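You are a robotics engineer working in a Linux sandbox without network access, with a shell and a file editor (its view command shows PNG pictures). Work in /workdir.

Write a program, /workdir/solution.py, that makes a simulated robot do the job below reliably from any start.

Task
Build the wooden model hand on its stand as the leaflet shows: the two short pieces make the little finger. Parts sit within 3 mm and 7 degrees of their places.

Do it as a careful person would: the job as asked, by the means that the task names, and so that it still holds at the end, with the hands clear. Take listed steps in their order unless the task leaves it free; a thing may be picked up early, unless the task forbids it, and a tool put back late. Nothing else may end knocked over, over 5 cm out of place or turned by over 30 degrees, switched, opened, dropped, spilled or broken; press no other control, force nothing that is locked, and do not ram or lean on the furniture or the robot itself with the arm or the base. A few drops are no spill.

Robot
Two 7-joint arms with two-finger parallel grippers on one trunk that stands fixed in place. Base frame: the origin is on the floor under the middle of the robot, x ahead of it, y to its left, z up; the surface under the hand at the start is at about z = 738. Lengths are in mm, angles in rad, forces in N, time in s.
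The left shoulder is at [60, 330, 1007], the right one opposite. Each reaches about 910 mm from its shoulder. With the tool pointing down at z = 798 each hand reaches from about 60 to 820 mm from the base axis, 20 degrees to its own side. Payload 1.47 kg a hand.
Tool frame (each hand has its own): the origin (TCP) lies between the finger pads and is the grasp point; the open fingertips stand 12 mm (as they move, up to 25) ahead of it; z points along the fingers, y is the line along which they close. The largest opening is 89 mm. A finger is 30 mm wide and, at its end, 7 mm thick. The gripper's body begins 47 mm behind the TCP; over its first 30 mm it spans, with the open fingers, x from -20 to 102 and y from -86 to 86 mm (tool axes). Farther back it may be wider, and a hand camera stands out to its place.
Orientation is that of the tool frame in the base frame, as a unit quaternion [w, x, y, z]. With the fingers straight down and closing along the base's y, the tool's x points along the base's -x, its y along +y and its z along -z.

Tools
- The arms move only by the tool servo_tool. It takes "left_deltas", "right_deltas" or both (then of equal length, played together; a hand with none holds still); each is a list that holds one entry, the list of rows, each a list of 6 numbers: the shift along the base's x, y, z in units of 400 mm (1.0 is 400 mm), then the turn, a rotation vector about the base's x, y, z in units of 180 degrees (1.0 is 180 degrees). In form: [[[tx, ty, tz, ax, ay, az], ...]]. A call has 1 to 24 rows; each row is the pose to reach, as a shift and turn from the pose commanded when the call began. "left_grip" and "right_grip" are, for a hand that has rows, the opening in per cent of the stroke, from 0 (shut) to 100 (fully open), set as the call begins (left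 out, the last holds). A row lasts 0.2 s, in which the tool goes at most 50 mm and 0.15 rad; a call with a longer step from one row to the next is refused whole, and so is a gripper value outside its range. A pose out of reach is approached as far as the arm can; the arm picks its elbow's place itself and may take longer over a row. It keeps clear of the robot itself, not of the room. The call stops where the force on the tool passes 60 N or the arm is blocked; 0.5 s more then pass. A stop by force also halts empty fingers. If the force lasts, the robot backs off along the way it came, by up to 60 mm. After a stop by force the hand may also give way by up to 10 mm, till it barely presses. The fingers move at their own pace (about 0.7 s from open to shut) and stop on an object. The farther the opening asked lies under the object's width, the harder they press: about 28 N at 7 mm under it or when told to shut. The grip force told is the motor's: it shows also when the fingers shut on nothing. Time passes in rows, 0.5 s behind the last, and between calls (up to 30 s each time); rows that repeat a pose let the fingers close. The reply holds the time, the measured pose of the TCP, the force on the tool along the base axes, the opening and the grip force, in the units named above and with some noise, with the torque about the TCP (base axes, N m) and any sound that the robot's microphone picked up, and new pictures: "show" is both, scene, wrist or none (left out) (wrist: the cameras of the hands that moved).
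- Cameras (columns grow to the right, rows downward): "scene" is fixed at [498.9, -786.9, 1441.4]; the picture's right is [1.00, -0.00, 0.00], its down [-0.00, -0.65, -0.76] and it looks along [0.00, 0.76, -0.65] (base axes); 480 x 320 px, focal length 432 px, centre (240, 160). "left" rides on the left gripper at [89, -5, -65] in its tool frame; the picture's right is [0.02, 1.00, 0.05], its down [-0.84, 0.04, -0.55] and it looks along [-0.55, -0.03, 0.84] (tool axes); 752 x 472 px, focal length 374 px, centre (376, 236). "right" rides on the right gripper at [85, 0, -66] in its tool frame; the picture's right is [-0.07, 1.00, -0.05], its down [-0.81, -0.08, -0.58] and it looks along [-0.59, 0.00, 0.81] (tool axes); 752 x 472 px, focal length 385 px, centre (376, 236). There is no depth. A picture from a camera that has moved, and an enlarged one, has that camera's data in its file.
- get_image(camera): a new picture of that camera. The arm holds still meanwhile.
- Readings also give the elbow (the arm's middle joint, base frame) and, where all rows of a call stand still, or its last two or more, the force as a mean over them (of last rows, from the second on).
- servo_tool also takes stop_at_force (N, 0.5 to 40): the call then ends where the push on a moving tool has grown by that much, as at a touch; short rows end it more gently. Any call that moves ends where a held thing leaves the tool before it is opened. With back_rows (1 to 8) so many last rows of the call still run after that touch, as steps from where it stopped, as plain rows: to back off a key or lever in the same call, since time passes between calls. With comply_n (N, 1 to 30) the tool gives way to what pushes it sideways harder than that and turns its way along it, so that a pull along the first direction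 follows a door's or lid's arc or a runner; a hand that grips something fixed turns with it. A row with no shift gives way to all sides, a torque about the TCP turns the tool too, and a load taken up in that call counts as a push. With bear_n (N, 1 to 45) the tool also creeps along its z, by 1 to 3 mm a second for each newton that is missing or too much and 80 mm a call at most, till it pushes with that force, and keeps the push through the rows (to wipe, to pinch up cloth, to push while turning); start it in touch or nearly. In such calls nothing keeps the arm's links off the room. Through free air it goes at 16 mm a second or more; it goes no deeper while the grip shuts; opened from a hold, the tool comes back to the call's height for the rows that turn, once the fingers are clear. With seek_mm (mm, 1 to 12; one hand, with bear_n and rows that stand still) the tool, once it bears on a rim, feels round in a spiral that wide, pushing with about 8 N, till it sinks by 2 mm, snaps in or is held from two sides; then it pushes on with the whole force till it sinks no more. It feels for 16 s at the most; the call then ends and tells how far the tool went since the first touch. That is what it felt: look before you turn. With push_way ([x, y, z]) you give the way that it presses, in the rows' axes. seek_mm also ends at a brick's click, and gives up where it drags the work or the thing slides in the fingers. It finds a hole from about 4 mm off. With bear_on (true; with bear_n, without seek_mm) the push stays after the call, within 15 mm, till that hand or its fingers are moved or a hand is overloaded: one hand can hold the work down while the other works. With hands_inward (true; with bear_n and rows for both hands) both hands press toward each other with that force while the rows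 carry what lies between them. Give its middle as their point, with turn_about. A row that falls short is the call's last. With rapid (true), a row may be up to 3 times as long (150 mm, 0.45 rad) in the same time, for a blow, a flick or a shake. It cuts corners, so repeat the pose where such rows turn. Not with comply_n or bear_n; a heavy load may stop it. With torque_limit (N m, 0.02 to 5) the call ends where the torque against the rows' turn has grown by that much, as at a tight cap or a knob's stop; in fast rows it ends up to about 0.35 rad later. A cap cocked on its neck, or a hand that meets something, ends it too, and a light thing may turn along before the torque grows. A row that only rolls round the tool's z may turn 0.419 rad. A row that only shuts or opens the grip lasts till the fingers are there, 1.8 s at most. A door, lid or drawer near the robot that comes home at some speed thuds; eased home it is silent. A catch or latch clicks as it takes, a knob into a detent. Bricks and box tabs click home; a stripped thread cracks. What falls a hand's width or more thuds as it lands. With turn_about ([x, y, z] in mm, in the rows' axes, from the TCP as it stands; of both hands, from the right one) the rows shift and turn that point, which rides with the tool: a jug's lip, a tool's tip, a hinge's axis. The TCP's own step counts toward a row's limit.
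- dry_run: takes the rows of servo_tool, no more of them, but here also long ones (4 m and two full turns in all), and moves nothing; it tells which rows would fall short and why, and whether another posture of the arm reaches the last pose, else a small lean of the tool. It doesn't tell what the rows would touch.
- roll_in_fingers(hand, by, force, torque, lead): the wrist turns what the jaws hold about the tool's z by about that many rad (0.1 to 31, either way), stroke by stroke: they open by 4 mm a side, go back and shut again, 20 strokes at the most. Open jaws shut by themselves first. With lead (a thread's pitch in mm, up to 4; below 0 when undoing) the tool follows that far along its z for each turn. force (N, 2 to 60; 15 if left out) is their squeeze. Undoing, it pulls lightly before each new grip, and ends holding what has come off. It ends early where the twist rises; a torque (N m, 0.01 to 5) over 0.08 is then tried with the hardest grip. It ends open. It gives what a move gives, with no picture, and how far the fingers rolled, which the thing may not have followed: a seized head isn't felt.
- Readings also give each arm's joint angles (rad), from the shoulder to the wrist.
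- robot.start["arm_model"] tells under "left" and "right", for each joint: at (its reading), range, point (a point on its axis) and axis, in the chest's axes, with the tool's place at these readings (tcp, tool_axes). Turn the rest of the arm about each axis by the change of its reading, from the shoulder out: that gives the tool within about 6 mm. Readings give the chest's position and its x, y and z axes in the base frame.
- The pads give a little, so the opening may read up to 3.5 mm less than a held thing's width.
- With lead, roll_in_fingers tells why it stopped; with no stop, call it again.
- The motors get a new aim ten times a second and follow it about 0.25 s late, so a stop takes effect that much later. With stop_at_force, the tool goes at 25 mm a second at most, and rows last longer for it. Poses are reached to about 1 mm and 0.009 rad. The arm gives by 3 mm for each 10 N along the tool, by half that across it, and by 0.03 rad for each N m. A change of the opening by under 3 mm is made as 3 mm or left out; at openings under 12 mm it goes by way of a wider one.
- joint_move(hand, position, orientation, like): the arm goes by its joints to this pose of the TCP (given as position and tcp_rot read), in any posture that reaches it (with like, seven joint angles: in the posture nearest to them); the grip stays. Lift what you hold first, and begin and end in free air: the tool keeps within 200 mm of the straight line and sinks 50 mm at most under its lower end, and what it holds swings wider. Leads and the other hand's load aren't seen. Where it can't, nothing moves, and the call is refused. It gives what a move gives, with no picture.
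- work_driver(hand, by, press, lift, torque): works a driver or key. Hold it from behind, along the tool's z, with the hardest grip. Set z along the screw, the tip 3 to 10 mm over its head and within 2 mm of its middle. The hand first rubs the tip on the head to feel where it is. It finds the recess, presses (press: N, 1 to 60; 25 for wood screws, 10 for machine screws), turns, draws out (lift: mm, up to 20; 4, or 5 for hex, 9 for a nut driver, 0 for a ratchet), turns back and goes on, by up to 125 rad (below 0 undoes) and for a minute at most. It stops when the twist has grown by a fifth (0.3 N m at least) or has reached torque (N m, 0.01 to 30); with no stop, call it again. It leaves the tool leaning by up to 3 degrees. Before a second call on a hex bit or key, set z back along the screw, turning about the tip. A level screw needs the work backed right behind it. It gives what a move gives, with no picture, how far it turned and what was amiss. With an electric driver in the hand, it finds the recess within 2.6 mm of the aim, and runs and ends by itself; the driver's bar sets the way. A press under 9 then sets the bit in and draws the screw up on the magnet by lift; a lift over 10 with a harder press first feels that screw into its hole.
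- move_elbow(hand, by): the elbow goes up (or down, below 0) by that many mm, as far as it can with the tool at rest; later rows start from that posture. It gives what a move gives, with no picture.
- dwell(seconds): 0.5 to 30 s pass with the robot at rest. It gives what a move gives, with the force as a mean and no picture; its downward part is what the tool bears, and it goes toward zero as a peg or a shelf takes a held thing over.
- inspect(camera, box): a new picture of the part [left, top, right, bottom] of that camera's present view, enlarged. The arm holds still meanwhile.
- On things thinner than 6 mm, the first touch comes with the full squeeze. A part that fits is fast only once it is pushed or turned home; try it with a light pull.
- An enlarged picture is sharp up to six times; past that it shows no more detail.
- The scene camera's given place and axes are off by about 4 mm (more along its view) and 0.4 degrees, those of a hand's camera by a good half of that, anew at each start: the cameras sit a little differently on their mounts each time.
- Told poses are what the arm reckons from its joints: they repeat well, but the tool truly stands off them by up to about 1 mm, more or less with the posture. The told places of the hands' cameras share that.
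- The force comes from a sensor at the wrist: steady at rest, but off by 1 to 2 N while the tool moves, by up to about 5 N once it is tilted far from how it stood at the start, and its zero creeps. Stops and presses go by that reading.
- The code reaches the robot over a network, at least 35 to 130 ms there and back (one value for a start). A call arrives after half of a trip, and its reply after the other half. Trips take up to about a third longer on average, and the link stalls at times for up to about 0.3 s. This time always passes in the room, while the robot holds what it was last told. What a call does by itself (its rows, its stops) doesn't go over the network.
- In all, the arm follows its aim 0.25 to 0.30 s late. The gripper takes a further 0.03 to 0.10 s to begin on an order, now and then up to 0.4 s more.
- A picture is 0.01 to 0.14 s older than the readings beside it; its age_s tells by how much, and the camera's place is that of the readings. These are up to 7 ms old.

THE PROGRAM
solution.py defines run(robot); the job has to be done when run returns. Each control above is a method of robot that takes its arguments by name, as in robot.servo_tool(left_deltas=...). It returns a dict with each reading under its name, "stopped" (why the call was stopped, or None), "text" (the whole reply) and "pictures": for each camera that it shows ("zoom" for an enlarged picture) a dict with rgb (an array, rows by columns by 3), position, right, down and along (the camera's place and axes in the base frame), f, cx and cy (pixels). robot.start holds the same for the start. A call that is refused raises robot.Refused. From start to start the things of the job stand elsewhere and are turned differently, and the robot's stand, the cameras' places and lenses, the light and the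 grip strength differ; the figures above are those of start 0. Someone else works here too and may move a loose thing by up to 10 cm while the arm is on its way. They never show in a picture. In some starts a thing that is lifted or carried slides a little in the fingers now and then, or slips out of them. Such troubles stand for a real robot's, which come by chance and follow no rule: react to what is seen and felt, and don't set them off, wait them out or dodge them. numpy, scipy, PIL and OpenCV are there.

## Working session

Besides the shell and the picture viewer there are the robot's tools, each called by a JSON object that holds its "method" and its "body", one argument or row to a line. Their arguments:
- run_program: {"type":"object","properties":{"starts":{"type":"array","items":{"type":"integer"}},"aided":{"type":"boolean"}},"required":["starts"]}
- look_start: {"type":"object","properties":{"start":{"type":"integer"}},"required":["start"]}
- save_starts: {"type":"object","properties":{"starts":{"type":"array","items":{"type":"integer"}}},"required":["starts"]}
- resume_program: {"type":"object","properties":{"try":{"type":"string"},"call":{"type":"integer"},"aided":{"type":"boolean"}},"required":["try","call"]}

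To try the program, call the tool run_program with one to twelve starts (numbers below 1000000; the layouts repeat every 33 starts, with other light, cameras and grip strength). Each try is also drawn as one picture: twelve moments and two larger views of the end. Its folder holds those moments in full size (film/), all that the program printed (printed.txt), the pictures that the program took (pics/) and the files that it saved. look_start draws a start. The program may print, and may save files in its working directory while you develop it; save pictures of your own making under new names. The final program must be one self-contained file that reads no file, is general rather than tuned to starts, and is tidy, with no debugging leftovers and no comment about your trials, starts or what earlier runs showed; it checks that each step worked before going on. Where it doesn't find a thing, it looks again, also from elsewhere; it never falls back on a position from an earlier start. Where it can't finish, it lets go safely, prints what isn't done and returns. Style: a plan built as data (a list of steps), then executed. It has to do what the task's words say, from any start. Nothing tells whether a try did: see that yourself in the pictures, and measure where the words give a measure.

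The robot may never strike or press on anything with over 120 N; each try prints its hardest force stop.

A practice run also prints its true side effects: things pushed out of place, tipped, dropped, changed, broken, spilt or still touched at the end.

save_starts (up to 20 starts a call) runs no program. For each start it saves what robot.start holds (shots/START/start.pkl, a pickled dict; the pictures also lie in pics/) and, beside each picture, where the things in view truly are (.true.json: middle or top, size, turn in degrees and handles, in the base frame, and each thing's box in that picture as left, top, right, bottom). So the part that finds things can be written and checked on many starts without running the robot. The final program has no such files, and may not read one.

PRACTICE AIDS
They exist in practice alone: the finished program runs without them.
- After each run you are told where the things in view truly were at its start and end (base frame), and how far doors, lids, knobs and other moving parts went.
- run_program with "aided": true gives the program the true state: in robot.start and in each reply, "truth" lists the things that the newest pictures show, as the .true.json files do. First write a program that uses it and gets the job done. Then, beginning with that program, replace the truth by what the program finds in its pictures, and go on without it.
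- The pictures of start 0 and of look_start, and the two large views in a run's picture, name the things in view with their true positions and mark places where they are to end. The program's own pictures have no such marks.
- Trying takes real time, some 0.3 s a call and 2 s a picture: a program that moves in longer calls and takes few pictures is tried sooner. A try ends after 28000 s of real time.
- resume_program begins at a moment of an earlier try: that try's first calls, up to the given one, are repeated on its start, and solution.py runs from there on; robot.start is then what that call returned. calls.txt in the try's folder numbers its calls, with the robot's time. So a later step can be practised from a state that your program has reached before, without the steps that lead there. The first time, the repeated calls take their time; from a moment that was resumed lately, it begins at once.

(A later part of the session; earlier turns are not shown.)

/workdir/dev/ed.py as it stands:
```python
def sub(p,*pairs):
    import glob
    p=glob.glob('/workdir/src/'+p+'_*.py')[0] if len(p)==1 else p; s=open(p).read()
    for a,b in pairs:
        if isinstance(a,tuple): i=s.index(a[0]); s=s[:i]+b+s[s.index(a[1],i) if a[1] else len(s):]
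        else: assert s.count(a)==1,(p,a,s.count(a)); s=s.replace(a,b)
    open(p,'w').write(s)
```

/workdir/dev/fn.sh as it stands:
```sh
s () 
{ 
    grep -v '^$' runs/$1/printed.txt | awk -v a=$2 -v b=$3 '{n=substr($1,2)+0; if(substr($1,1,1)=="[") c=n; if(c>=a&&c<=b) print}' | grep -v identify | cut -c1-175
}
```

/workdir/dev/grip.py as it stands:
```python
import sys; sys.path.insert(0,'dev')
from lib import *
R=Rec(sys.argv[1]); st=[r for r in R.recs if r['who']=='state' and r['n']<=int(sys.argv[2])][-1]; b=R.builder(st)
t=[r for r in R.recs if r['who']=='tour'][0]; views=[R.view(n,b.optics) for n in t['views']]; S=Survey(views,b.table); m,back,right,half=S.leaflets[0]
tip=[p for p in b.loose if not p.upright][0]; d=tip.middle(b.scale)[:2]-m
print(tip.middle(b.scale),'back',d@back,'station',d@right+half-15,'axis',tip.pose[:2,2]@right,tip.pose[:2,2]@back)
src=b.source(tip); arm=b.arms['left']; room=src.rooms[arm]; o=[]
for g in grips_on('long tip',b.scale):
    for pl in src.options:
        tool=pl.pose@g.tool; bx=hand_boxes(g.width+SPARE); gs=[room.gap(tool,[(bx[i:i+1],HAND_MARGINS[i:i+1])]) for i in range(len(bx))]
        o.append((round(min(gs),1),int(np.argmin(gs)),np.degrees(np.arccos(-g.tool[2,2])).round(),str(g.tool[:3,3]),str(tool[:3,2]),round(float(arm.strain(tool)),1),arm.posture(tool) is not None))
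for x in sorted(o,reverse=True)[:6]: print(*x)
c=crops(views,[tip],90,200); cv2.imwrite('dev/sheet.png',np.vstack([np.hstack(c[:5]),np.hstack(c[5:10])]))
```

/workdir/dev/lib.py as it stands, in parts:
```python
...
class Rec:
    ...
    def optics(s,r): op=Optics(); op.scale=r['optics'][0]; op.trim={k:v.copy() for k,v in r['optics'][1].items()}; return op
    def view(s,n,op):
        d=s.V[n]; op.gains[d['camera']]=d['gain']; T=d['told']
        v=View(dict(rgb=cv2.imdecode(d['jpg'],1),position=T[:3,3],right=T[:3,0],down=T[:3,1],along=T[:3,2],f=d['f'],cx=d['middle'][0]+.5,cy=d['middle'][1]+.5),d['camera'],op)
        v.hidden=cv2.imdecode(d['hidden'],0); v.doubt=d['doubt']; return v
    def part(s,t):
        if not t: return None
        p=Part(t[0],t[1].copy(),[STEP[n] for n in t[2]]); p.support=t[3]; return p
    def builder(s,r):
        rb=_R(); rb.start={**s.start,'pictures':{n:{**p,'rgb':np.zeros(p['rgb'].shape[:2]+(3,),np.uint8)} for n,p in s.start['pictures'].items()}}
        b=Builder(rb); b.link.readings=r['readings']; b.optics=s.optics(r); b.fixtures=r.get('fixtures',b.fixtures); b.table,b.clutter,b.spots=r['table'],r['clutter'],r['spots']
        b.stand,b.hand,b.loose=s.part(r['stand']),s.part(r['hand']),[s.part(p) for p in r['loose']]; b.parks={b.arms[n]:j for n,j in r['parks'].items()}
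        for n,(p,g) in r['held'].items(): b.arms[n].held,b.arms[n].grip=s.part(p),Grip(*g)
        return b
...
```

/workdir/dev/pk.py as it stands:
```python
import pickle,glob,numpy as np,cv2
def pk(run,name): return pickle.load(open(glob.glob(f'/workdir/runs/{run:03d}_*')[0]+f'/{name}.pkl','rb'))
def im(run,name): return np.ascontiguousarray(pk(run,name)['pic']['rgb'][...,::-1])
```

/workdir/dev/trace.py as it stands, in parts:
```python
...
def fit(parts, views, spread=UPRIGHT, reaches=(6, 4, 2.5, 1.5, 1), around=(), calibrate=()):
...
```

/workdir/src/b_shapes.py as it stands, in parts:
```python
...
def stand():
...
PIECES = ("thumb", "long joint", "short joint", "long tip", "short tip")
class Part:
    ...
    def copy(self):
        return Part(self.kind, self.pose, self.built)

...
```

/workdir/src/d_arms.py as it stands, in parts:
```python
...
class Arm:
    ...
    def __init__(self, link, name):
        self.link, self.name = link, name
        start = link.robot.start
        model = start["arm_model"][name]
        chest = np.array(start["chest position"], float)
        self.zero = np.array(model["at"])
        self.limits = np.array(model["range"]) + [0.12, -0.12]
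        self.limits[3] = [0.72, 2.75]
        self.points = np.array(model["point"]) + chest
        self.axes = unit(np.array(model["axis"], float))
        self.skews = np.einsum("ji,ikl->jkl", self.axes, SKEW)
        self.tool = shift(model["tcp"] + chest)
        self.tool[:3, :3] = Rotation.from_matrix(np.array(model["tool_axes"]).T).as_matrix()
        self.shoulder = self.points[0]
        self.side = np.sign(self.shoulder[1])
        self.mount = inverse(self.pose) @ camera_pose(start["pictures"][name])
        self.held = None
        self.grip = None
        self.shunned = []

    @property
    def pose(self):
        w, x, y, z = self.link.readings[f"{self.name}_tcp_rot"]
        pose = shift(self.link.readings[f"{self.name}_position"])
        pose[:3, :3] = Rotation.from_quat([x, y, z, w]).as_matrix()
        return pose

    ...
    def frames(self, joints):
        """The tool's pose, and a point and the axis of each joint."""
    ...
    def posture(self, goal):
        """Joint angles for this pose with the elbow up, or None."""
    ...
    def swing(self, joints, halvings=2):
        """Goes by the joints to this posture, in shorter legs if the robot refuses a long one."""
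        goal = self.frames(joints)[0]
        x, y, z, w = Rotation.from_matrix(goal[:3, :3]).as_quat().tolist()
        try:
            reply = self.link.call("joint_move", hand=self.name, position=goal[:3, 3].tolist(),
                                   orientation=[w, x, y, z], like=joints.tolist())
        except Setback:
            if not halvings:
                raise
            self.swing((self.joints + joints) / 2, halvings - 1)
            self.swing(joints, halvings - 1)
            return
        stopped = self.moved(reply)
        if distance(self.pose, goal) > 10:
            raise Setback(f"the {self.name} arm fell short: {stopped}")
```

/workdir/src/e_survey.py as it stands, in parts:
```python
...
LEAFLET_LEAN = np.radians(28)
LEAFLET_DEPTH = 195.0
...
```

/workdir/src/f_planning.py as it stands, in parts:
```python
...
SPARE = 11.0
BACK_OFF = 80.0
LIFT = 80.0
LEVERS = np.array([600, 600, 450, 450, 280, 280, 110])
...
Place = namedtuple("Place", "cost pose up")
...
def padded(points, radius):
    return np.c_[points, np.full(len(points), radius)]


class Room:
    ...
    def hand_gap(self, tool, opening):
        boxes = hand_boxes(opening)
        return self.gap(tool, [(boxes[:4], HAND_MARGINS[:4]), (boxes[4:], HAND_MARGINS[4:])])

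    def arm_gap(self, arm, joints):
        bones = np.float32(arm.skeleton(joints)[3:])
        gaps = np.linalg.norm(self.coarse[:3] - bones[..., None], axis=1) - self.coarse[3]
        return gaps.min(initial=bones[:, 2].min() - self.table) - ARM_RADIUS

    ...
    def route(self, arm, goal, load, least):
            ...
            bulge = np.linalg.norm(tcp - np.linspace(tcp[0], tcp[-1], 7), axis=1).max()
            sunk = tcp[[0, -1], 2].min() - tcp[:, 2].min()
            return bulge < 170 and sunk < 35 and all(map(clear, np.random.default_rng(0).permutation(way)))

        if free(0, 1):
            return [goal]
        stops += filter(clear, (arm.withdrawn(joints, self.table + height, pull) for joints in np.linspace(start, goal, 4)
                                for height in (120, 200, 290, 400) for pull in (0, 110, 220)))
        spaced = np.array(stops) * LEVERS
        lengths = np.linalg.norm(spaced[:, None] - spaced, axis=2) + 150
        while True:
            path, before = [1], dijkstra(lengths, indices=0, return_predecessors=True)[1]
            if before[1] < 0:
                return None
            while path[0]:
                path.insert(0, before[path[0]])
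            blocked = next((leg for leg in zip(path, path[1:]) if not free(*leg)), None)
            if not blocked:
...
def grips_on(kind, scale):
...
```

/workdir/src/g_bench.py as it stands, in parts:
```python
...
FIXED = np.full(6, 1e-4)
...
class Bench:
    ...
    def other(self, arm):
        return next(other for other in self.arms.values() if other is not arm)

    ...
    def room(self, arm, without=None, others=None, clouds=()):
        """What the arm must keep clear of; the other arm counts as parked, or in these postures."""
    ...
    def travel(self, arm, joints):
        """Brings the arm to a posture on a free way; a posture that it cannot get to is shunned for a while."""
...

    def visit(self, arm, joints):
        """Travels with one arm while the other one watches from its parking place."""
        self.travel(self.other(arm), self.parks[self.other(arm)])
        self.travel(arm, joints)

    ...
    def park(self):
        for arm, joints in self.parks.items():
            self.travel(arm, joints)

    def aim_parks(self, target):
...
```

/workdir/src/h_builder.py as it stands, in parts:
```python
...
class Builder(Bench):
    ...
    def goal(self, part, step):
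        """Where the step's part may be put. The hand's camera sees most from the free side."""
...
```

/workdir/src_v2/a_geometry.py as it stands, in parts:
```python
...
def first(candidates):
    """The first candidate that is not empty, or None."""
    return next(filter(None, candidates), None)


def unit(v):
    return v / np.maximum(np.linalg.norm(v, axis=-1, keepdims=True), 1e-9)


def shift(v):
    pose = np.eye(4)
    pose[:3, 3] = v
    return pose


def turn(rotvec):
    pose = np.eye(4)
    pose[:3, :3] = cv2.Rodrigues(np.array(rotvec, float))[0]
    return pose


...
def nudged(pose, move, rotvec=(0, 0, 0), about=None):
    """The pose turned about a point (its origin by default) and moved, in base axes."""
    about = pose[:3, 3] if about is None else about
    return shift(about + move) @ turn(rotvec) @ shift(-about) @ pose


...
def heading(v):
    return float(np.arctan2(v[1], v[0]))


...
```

View /workdir/dev/sheet.png

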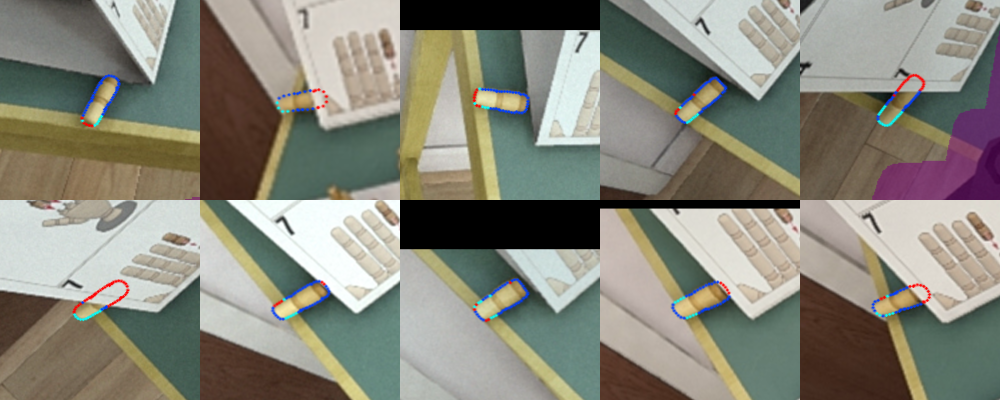

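```bash
cd /workdir && cat >> dev/grip.py <<'E'
for g in grips_on('long tip',b.scale):
    for pl in src.options:
        tool=pl.pose@g.tool
        if room.hand_gap(tool,g.width+SPARE)>0:
            backed=[tool @ shift(-d * Z) for d in np.linspace(0, BACK_OFF, 4)]; lifted=[nudged(tool, d * pl.up) for d in np.linspace(0, LIFT, 4)]
            P=[arm.posture(p) for p in (lifted[-1],backed[-1],tool)]
            print(np.array([room.hand_gap(p,g.width+SPARE) for p in backed]),np.array([room.hand_gap(p,g.width-1.2) for p in lifted]),[j is not None and round(room.arm_gap(arm,j)) for j in P],P[2])
E
python3 dev/grip.py 019_start201 330 | tail -3
```

```text
[ 3.09 13.03 16.   16.  ] [ 3.56 -0.36 -1.31  0.2 ] [54, 44, 52] [-0.25  0.58  0.14  1.95  0.88  0.56  1.24]
[ 0.56 15.31 16.   16.  ] [0.36 5.34 5.18 4.09] [53, 43, 52] [-0.26  0.58  0.14  1.95  0.89  0.56  1.22]
[ 3.3  14.45 16.   16.  ] [3.07 3.45 1.37 1.55] [42, 30, 41] [-0.37  0.64  0.13  1.94  1.34  0.81 -2.39]
```

```bash
cd /workdir && python3 - <<'E'
import sys; sys.path.insert(0,'dev')
from ed import sub
sub('e',
(('            front = up * np.tan(LEAFLET_LEAN) + 6','        for middle, back, right, _ in'),'''            front, radius = up * np.tan(LEAFLET_LEAN) + 6, 13 + 0.05 * up
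            lines = [(share, front) for share in np.linspace(-1, 1, int(half / 7))]
            lines += itertools.product((-1, 1), np.linspace(front, LEAFLET_DEPTH, 14)[1:])
            for share, depth in lines:
                line = middle + np.outer(share * (half - radius), right) + np.outer(depth, back)
                clouds.append(padded(np.c_[line, self.table + up], radius))
'''))
sub('f',
(('    up = pose[:3, 2] if pose[2, 2] > 0.7 else Z','\n\ndef rough_costs'),'''    axis = pose[:3, 2]
    if kind in PIECES and abs(axis[2]) < 0.7:
        return [Place(abs(lean), pose @ turn(heading(pose[2]) * Z) @ spin, unit(Z + lean * axis))
                for spin in spins(2) for lean in (0, 0.5, -0.5)]
    return [Place(preference * (1 - spin[0, 0]), pose @ spin, axis if axis[2] > 0.7 else Z)
            for spin in spins(24 if kind in PIECES else 1)]
'''))
E
source dev/fn.sh; s 019_start210 225 270 | cut -c1-170; cat > dev/nw.py <<'E'
import sys; sys.path.insert(0,'dev')
from sim import *
R=Rec(sys.argv[1]); st=[r for r in R.recs if r['who']=='state'][-1]; b=R.builder(st); arm=b.arms['left']
room=b.room(arm,others=[b.other(arm).joints]); print(arm.joints,b.parks[arm],b.other(arm).pose[:3,3])
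for j in np.linspace(arm.joints,b.parks[arm],9): T=arm.frames(j)[0]; print(T[:3,3],T[:3,2],round(room.hand_gap(T,arm.opening)),round(room.arm_gap(arm,j)))
E
python3 dev/nw.py 019_start210
```

```text
[227 t327 c65]   sits lrs short joint 0.94 e107 d[0.3 0.7 0.2] r[-0.1 -0.3  0. ] palm 0.87 e329 d[0.2 0.5 0.3] r[-0.1  0.  -0.3]
[227 t327 c65] CHOOSE index finger's tip left [597.  71. 747.] cost 1.6+1.3+2.0 tcp[20.5  0.  32.9] z[-1. -0. -0.] to [ 357. -145.  925.]
[238 t340 c66]   pick l long tip 0.80 e46 d[ 0.5 -0.   0.2] r[0.  0.  0.2]
[240 t344 c66]  PUT index finger's tip open -0.9 cost 2.3 tcp[ 357.6 -145.7  924.4] z[ 0.77 -0.64  0.  ] x [ 0. -0. -1.]
[245 t351 c69]   sight lrs long tip 0.89 e44 d[ 0.  -0.1 -0.1] r[ 0.   0.1 -0. ] palm 0.66 e137 d[-1.1 -0.3 -0.1] r[0.2 0.  0. ]
[247 t357 c70]   watch right True [ 454.  -35. 1025.]
[250 t357 c70]   sight lrs long tip 0.84 e45 d[0.2 0.1 0. ] r[ 0.2  0.  -0. ] palm 0.87 e311 d[-1.5  1.5 -1.8] r[ 0.4 -0.2  0.1]
[255 t362 c70]   sight lrs long tip 0.92 e70 d[-0.1  0.2  0.2] r[ 0.2  0.2 -0. ] palm 0.80 e293 d[0.2 0.1 0.4] r[ 0.2  0.  -0.4]
[255 t362 c70]   above [ 0.24 14.47  0.01] [-0.5, -0.8, -0.9]
[257 t367 c70]   home [ 0.85 -0.45  0.01] [-0.4, -1.1, 2.2]
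[262 t370 c71]   sits lrs long tip 0.95 e155 d[ 0.1 -0.2 -0.6] r[-0.2 -0.1 -0. ] palm 0.80 e392 d[-0.1 -0.5 -0.4] r[-0.1 -0.1  0.4]
[262 t370 c71] CHOOSE middle finger's tip right [367.  90. 738.] cost 0.0+0.1+0.6 tcp[ 3.5  0.  42.9] z[ 0. -0. -1.] to [ 362. -135.  938.]
middle finger's tip: the left arm has no free way
middle finger's tip: the left arm has no free way
middle finger's tip: the left arm has no free way
middle finger's tip: the left arm has no free way
the left arm has no free way
Not done: middle finger's tip, ring finger's tip, little finger's tip
[263 t372 c75] END
[ 1.24  0.08  0.12  2.73 -2.45  1.32 -0.22] [-0.93  0.01 -0.03  2.1   1.06  2.08 -1.79] [ 454.2  -34.7 1024.4]
[294.76 -94.5  922.31] [ 0.77 -0.64  0.  ] 16 18
[445.55  62.81 948.79] [1.   0.04 0.02] -4 84
[478.03 256.2  953.07] [ 0.72  0.69 -0.06] 16 53
[408.64 399.74 939.85] [ 0.1   0.97 -0.21] 16 48
[305.64 446.51 922.2 ] [-0.53  0.76 -0.38] 16 95
[244.75 412.44 917.79] [-0.85  0.18 -0.49] 16 158
[262.38 360.66 943.15] [-0.73 -0.47 -0.5 ] 16 236
[ 335.75  357.79 1007.6 ] [-0.27 -0.89 -0.37] 16 242
[ 400.83  430.97 1109.35] [ 0.25 -0.96 -0.12] 16 245
```

```bash
cd /workdir && python3 - <<'E'
import sys; sys.path.insert(0,'dev')
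from ed import sub
sub('g',
('''    def visit(self, arm, joints):
        """Travels with one arm while the other one watches from its parking place."""
        self.travel(self.other(arm), self.parks[self.other(arm)])
''','''    def retire(self, arm):
        """Parks the arm; if the other one bars its way, that one is parked first."""
        try:
            self.travel(arm, self.parks[arm])
        except Setback:
            for each in (self.other(arm), arm):
                self.travel(each, self.parks[each])

    def visit(self, arm, joints):
        """Travels with one arm while the other one watches from its parking place."""
        self.retire(self.other(arm))
'''),
('''        for arm, joints in self.parks.items():
            self.travel(arm, joints)
''','''        for arm in self.parks:
            self.retire(arm)
'''))
sub('d',("        self.shunned = []\n","        self.shunned, self.trail = [], []\n"),
('''        x, y, z, w = Rotation.from_matrix(goal[:3, :3]).as_quat().tolist()
''','''        x, y, z, w = Rotation.from_matrix(goal[:3, :3]).as_quat().tolist()
        self.trail = [*self.trail[-5:], self.joints, joints]
'''))
sub('f',("        spaced = np.array(stops) * LEVERS\n","        stops += filter(clear, arm.trail)\n        spaced = np.array(stops) * LEVERS\n"))
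E
source dev/fn.sh; s 019_start222 30 160 | cut -c1-165 | grep -v -E ' near |slid|^     [lst]'
```

```text
[31 t44 c6]   calibrate lrllllllrrr stand 0.83 e911 d[-0.1  0.9  6.4] r[ 0.   0.  -5.1]
[44 t71 c8]   calibrate lrllllllrrrllrrr stand 0.78 e1513 d[ 0.5 -0.2  1. ] r[-0.   0.  -1.7]
[52 t118 c55]   calibrate_scene s stand 0.87 e137 d[-0. -0. -0.] r[-0.  0. -0.] palm 0.90 e30 d[ 0. -0.  0.] r[-0. -0.  0.] 0.967 [-2.55  0.22 -1.93  0.09 -9.35  1.2
[55 t118 c55] SURVEY table 745.1 
     palm [812. 150. 793.] up 1.0 yaw 150 m1.26 s0.83 
[55 t118 c66] CHOOSE palm left [812. 150. 747.] cost 0.3+0.1+0.2 tcp[12.3 -0.  57.8] z[-0.64  0.   -0.77] to [611. 206. 848.]
[65 t141 c66]   pick l palm 0.83 e101 d[0.1 0.6 0.2] r[-0. -0. -0.]
[67 t145 c75]  PUT palm open -0.5 cost 0.2 tcp[611.1 205.6 847.8] z[ 0.56 -0.33 -0.76] x [ 0.7 -0.4  0.6]
[71 t156 c76]   sight lrs palm 0.86 e195 d[ 0.1 -0.1  0. ] r[-0.1  0.  -0.2] stand 0.78 e225 d[-2.3  0.9  0.6] r[-0.1  0.1  0.4]
[76 t161 c76]   sight lrs palm 0.86 e200 d[-0.   0.1  0. ] r[ 0.1  0.1 -0.1] stand 0.55 e80 d[-0.  -0.1  0.6] r[-0.   0.1 -0.6]
[78 t167 c76]   watch right True [503.  82. 892.]
[81 t167 c77]   sight lrs palm 0.87 e214 d[-0.1  0.2  0.1] r[ 0.1  0.2 -0. ] stand 0.51 e61 d[-0.2 -0.1  0.4] r[ 0.2 -0.1 -0.2]
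[81 t167 c77]   above [ 0.37 19.08  0.01] [0.5, -0.7, -0.8]
[83 t172 c77]   home [ 0.73 -0.39  0.01] [-1.4, -0.5, 3.1]
[88 t176 c77]   sits lrs palm 0.87 e330 d[ 0.4 -0.2 -0.4] r[-0.   0.1  0.5] stand 0.83 e227 d[ 0.1 -0.2 -0. ] r[-0.1 -0.  -0.3]
[88 t176 c77] CHOOSE thumb left [649.  11. 746.] cost 0.2+0.0+0.0 tcp[-9.   0.  45.5] z[ 0.64 -0.   -0.77] to [677. 165. 868.]
[101 t193 c78]   pick l thumb 0.50 e12 d[-2.7  1.2  0.2] r[-0.  0. -0.]
[103 t197 c78]  PUT thumb open -1.4 cost 0.0 tcp[677.5 165.2 868.2] z[ 0.14  0.11 -0.98] x [ 0.9 -0.3  0.1]
[107 t199 c78]   sight lrs thumb 0.80 e42 d[-0.   0.   0.1] r[ 0.  0. -0.] palm 0.66 e147 d[ 1.5 -1.4 -1.7] r[-0.4  0.1 -0.1]
[109 t206 c79]   watch right True [544.  57. 927.]
[112 t206 c79]   sight lrs thumb 0.80 e42 d[-0.   0.1  0.1] r[ 0. -0. -0.] palm 0.55 e62 d[ 1.1 -1.3 -1.4] r[-0.4  0.2 -0.1]
[117 t211 c79]   sight lrs thumb 0.51 e12 d[-0.3 -0.1  0.2] r[0.  0.1 0. ] palm 0.39 e-3 d[-0.7 -0.8  0.6] r[0.  0.1 0.2]
[117 t211 c82]   watch right True [544.  57. 927.]
[120 t211 c82]   sight lrs thumb 0.50 e12 d[-0.2 -0.1  0.2] r[0.  0.1 0. ] palm 0.39 e-1 d[-0.9 -1.   0.8] r[0.1 0.1 0.3]
[124 t219 c85]   sight lrs thumb 0.50 e12 d[0.  0.1 0. ] r[ 0.  0. -0.] palm 0.40 e1 d[-0.5 -1.4  0.5] r[0.1 0.  0.3]
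[124 t219 c88]   watch right True [544.  57. 927.]
[127 t219 c88]   sight lrs thumb 0.50 e12 d[-0.   0.1  0. ] r[ 0.  0. -0.] palm 0.39 e-0 d[-0.7 -1.5  0.6] r[0.2 0.  0.3]
[131 t226 c91]   sight lrs thumb 0.58 e19 d[ 0.1 -0.1 -0.1] r[-0.1 -0.   0. ] palm 0.41 e6 d[ 0.2  0.9 -0.3] r[-0.   0.  -0.1]
[134 t237 c95]   watch right True [560.  27. 892.]
[137 t237 c95]   sight lrs thumb 0.46 e7 d[ 0.2 -0.1 -0.2] r[-0.1 -0.1  0. ] palm 0.49 e49 d[ 0.9 -1.  -0.7] r[-0.   0.  -0.2]
[141 t241 c98]   sight lrs thumb 0.45 e6 d[ 0.2 -0.1 -0.2] r[-0.  -0.1  0. ] palm 0.48 e46 d[ 1.7 -0.5 -1.3] r[-0.  0. -0.]
[144 t253 c103]   watch right True [544.  58. 928.]
[147 t253 c103]   sight lrs thumb 0.39 e1 d[ 0.2 -0.1 -0.2] r[-0.1 -0.   0. ] palm 0.39 e-5 d[0.5 1.  0. ] r[-0.  -0.   0.2]
[147 t253 c106]   above [ 1.46 15.03  0.01] [0.5, -0.1, -0.1]
[149 t260 c106]   STOP servo_tool 9 stopped in row 11 (left hand): the force on the tool changed by as much as was asked; the commanded pose now lies on the row's li
[150 t268 c106]   STOP servo_tool None stopped in row 2 (left hand): it sank and bears again, or is held from two sides; the commanded pose is now the measured one
[150 t268 c106]   SEEK ["left joints allow a turn about the tool's z of: [3.491, -3.491]", 'the left tool went since the first touch: [-3.5, 1.0, -10.4]', 'stopped i
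[150 t268 c106]   home [ 3.22 -3.18  0.01] [0.4, -0.3, 0.1]
[155 t271 c106]   sits lrs thumb 0.02 e-113 d[-2.9 -1.6 -0.5] r[ 0.1  0.1 -0. ] palm 0.05 e-175 d[-0.1 -1.5  0.7] r[-0.1  0.1  0. ]
[156 t273 c106]   watch right True [559.  50. 931.]
[159 t273 c106]   sits lrs thumb 0.02 e-116 d[-2.6 -1.3 -0.1] r[0.  0.1 0. ] palm 0.05 e-162 d[-0.8 -1.4 -0.1] r[-0.2  0.1  0.3]
thumb: the thumb is not on its seat
```

```bash
cd /workdir && cat dev/show.py; python3 dev/show.py 222:101:117; cat > dev/cal2.py <<'E'
import sys; sys.path.insert(0,'dev')
from lib import *
for run in sys.argv[1:]:
    R=Rec(run); c=[r for r in R.recs if r['who']=='calibrate'][-1]; st=[r for r in R.recs if r['who']=='state'][0]; op=R.optics(st)
    views=[R.view(n,op) for n in c['views']]; stand=R.part(c['after'][0]); k=[1,1,1,1e3,1e3,1e3]
    def each():
        o=[]
        for v in views[11:]:
            p=stand.copy(); v.doubt=0.01; fit([p],[v],FIXED,(1.5,)); v.doubt=.4; o.append('%s%.2f'%(v.camera[0],p.support))
        return ' '.join(o)
    print(run,round(op.scale,3),op.trim['left']*k,op.trim['right']*k,each())
    for i in range(3): fit([stand],views,[20,20,6,1e-4,1e-4,.5],(5,4,3,2,2,1.5,1.5),calibrate=('scale','left','right'))
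    print('   ',round(op.scale,3),op.trim['left']*k,op.trim['right']*k,each())
E
python3 dev/cal2.py 222 218 199 205
```

```text
# show.py start n [n...] : overlays of the fits recorded after call n
exec(open('/workdir/dev/lib.py').read())
ims=[]
for a in sys.argv[1:]:
    run,*ns=a.split(':'); R=Rec(run)
    for n in map(int,ns):
        r=max(R.at(n),key=lambda r:r['after'][0][3]+(r['after'][0][0]==R.at(n)[0]['after'][0][0])); op=R.optics(r); row=[]
        for k,sl in list(zip(r['views'],r['slack']))[-3:]:
            v=R.view(k,op); v.slack=sl; row.append(shade(v,overlay(v,[R.part(p) for p in r['after']],[R.part(p) for p in r['around']])))
        print(n,r['who'],[(p[0],round(p[3],2)) for p in r['after']],np.round(r['slack'][-3:],1).tolist())
        ims+=row+[row[0]*0]*(3-len(row))
sheet(ims,cols=3,w=480,rot=False)
101 pick [('thumb', np.float64(0.5))] [[0.0, -0.0, -0.0]]
117 sight [('thumb', np.float64(0.57)), ('palm', np.float64(0.39))] [[0.0, -0.0, -0.0], [-0.6, -0.4, -0.4], [-0.2, 0.1, -0.3]]
222 0.967 [ 0.14 -0.74 -2.6   4.88 -0.04  3.74] [-1.99  0.7  -3.    3.61 -4.68  1.84] l0.62 l0.74 r0.65 r0.50 r0.65
    0.967 [ 0.14 -0.77 -2.65  4.79 -0.07  3.78] [-2.    0.68 -3.09  3.59 -4.65  1.74] l0.62 l0.74 r0.66 r0.50 r0.66
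218 0.974 [ 2.29 -3.13 -4.42  1.07 -0.55 -3.79] [ 0.72  0.1  -0.89  1.25  3.87 -2.32] l0.76 r0.67 r0.85 r0.68
    0.973 [ 2.28 -3.1  -4.39  1.15 -0.53 -3.76] [ 0.73  0.1  -0.87  1.27  3.8  -2.34] l0.76 r0.67 r0.85 r0.68
199 1.065 [-1.05  1.46 -3.85  3.56 -1.67 -4.91] [ 0.86 -1.05 -2.26 -1.42 -0.05  2.51] l0.47 l0.38 l0.31 r0.58 r0.59
    1.065 [-1.03  1.48 -3.99  3.55 -1.74 -4.93] [ 0.83 -1.06 -2.32 -1.48  0.05  2.63] l0.48 l0.37 l0.31 r0.58 r0.59
205 0.944 [-0.55  2.35 -4.51 -5.22  4.52  4.38] [-3.19  0.25  2.62 -1.74 -2.52 -2.27] l0.59 l0.47 l0.34 r0.33 r0.33 r0.57
    0.944 [-0.53  2.33 -4.56 -5.29  4.47  4.32] [-3.2   0.26  2.54 -1.73 -2.49 -2.22] l0.59 l0.48 l0.34 r0.33 r0.33 r0.57
```

View /workdir/dev/sheet.png

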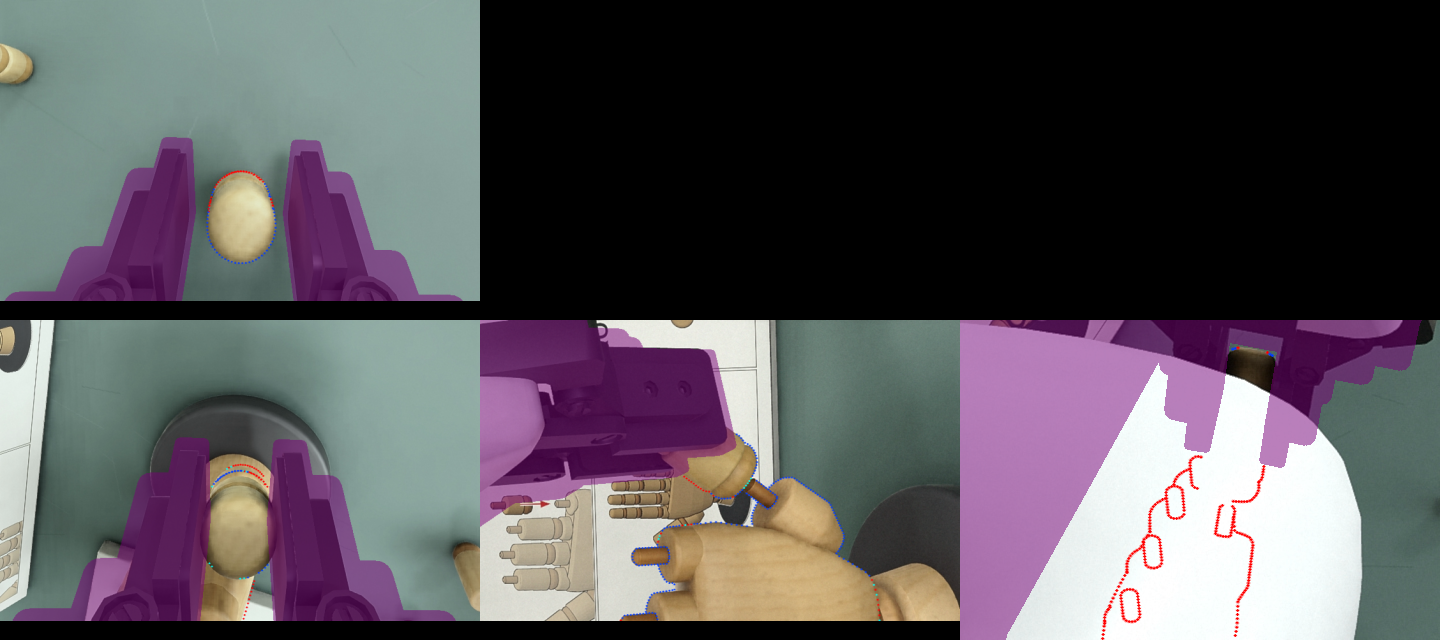

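```bash
cd /workdir && python3 - <<'E'
import sys; sys.path.insert(0,'dev')
from ed import sub
sub('c',("depth.mean(), 200)) + 1","depth.mean(), 3000)) + 1"))
E
source dev/fn.sh; s 019_start199 60 122 | grep -v -E ' near |slid|^     [lst]|calib' | cut -c1-150 | head -22;  s 019_start199 395 430 | grep -v -E ' near |slid' | cut -c1-150
```

```text
[63 t133 c74] SURVEY table 733.3 
     palm [ 812. -218.  786.] up 1.0 yaw -64 m1.26 s0.83 
[63 t133 c104] CHOOSE palm left [526.  -3. 735.] cost 0.5+0.0+0.0 tcp[ 3.5  0.  35.1] z[ 0. -0. -1.] to [394. -14. 768.]
[73 t174 c104]   pick l short joint 0.85 e51 d[0.4 0.4 0.1] r[-0. -0. -0.]
[75 t178 c104]  PUT None open -0.6 cost 0.0 tcp[393.7 -14.6 768.3] z[-0.  0. -1.] x [ 0.7 -0.7 -0. ]
[79 t180 c105]   sight lrs short joint 0.73 e26 d[-0.3 -0.2  0. ] r[ 0.1 -0.   0. ]
[84 t185 c105]   sight lrs short joint 0.83 e38 d[-0.2 -0.3 -0. ] r[-0.  -0.1 -0. ]
[84 t185 c105]   above [0.41 4.07 0.  ] [0.1, -0.4, 0.3]
[86 t188 c105]   STOP servo_tool 3 stopped in row 4 (left hand): the force on the tool changed by as much as was asked; the commanded pose now lies on
[86 t188 c105]   home [0.19 2.77 0.  ] [0.4, -0.2, 0.6]
[90 t189 c105]   sight lrs short joint 0.78 e34 d[ 0.1 -0.1 -0. ] r[-0.1 -0.  -0. ]
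[91 t194 c105]   watch right True [ 361. -239.  875.]
[94 t194 c106]   sight lrs short joint 0.90 e48 d[ 0.1 -0.1 -0.1] r[-0.1 -0.  -0. ]
[94 t194 c106]   above [0.44 3.69 0.  ] [0.1, 0.1, 0.3]
[96 t196 c106]   STOP servo_tool 3 stopped in row 2 (left hand): the force on the tool changed by as much as was asked; the commanded pose now lies on
[96 t196 c106]   home [0.48 2.59 0.  ] [0.0, 0.1, 0.9]
[100 t198 c106]   sight lrs short joint 0.87 e46 d[ 0.1 -0.  -0. ] r[-0.1 -0.  -0. ]
[100 t198 c106]   watch right True [ 361. -239.  875.]
[103 t198 c106]   sight lrs short joint 0.86 e45 d[ 0.1 -0.  -0. ] r[-0.1 -0.  -0. ]
[103 t198 c106]   above [0.62 3.58 0.  ] [0.2, 0.2, 0.4]
[105 t201 c106]   STOP servo_tool 3 stopped in row 4 (left hand): the force on the tool changed by as much as was asked; the commanded pose now lies o
[105 t201 c106]   home [0.29 2.58 0.  ] [0.3, 0.1, 0.8]
[401 t528 c147]   pick r short tip 0.92 e54 d[0.2 0.7 0.2] r[ 0. -0. -0.]
[403 t532 c147]  PUT little finger's tip open -0.5 cost 1.0 tcp[ 611.  -100.7  923. ] z[ 0. -0. -1.] x [ 0.7 -0.7  0. ]
[408 t536 c148]   sight lrs short tip 0.34 e0 d[-0. -0. -0.] r[-0.  0. -0.] palm 0.84 e355 d[-0.3 -1.1 -0.5] r[-0.1  0.   0.2]
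[409 t542 c151]   watch left True [695.  42. 984.]
[412 t542 c151]   sight lrs short tip 0.64 e10 d[-0.   0.  -0.1] r[0. 0. 0.] palm 0.86 e450 d[ 0.  -0.5  0.4] r[-0.2  0.1  0.2]
[417 t549 c154]   sight lrs short tip 0.61 e7 d[-0.  0. -0.] r[ 0.  0. -0.] palm 0.88 e213 d[-0.1  0.  -0.2] r[ 0.1 -0.  -0.4]
[417 t549 c157]   watch left True [695.  41. 984.]
[420 t549 c157]   sight lrs short tip 0.62 e7 d[-0. -0. -0.] r[-0.  0. -0.] palm 0.88 e212 d[-0.2  0.  -0.3] r[ 0.1 -0.  -0.5]
[420 t549 c160]   above [ 0.42 16.39  0.  ] [0.1, 0.0, 0.2]
[422 t559 c160]   STOP servo_tool 9 stopped in row 8 (right hand): the force on the tool changed by as much as was asked; the commanded pose now lies 
[423 t577 c160]   SEEK ["right joints allow a turn about the tool's z of: [2.094, -4.712]", 'the right tool went since the first touch: [1.8, -0.6, -0
[423 t577 c160]   home [ 3.08 -0.81  0.02] [0.5, -0.6, 8.4]
[428 t581 c160]   sits lrs short tip 0.85 e85 d[ 0.   0.8 -1.5] r[-0.3  0.1 -0. ] palm 0.93 e343 d[ 0.2  0.3 -1.2] r[-0.2 -0.3  1.1]
```

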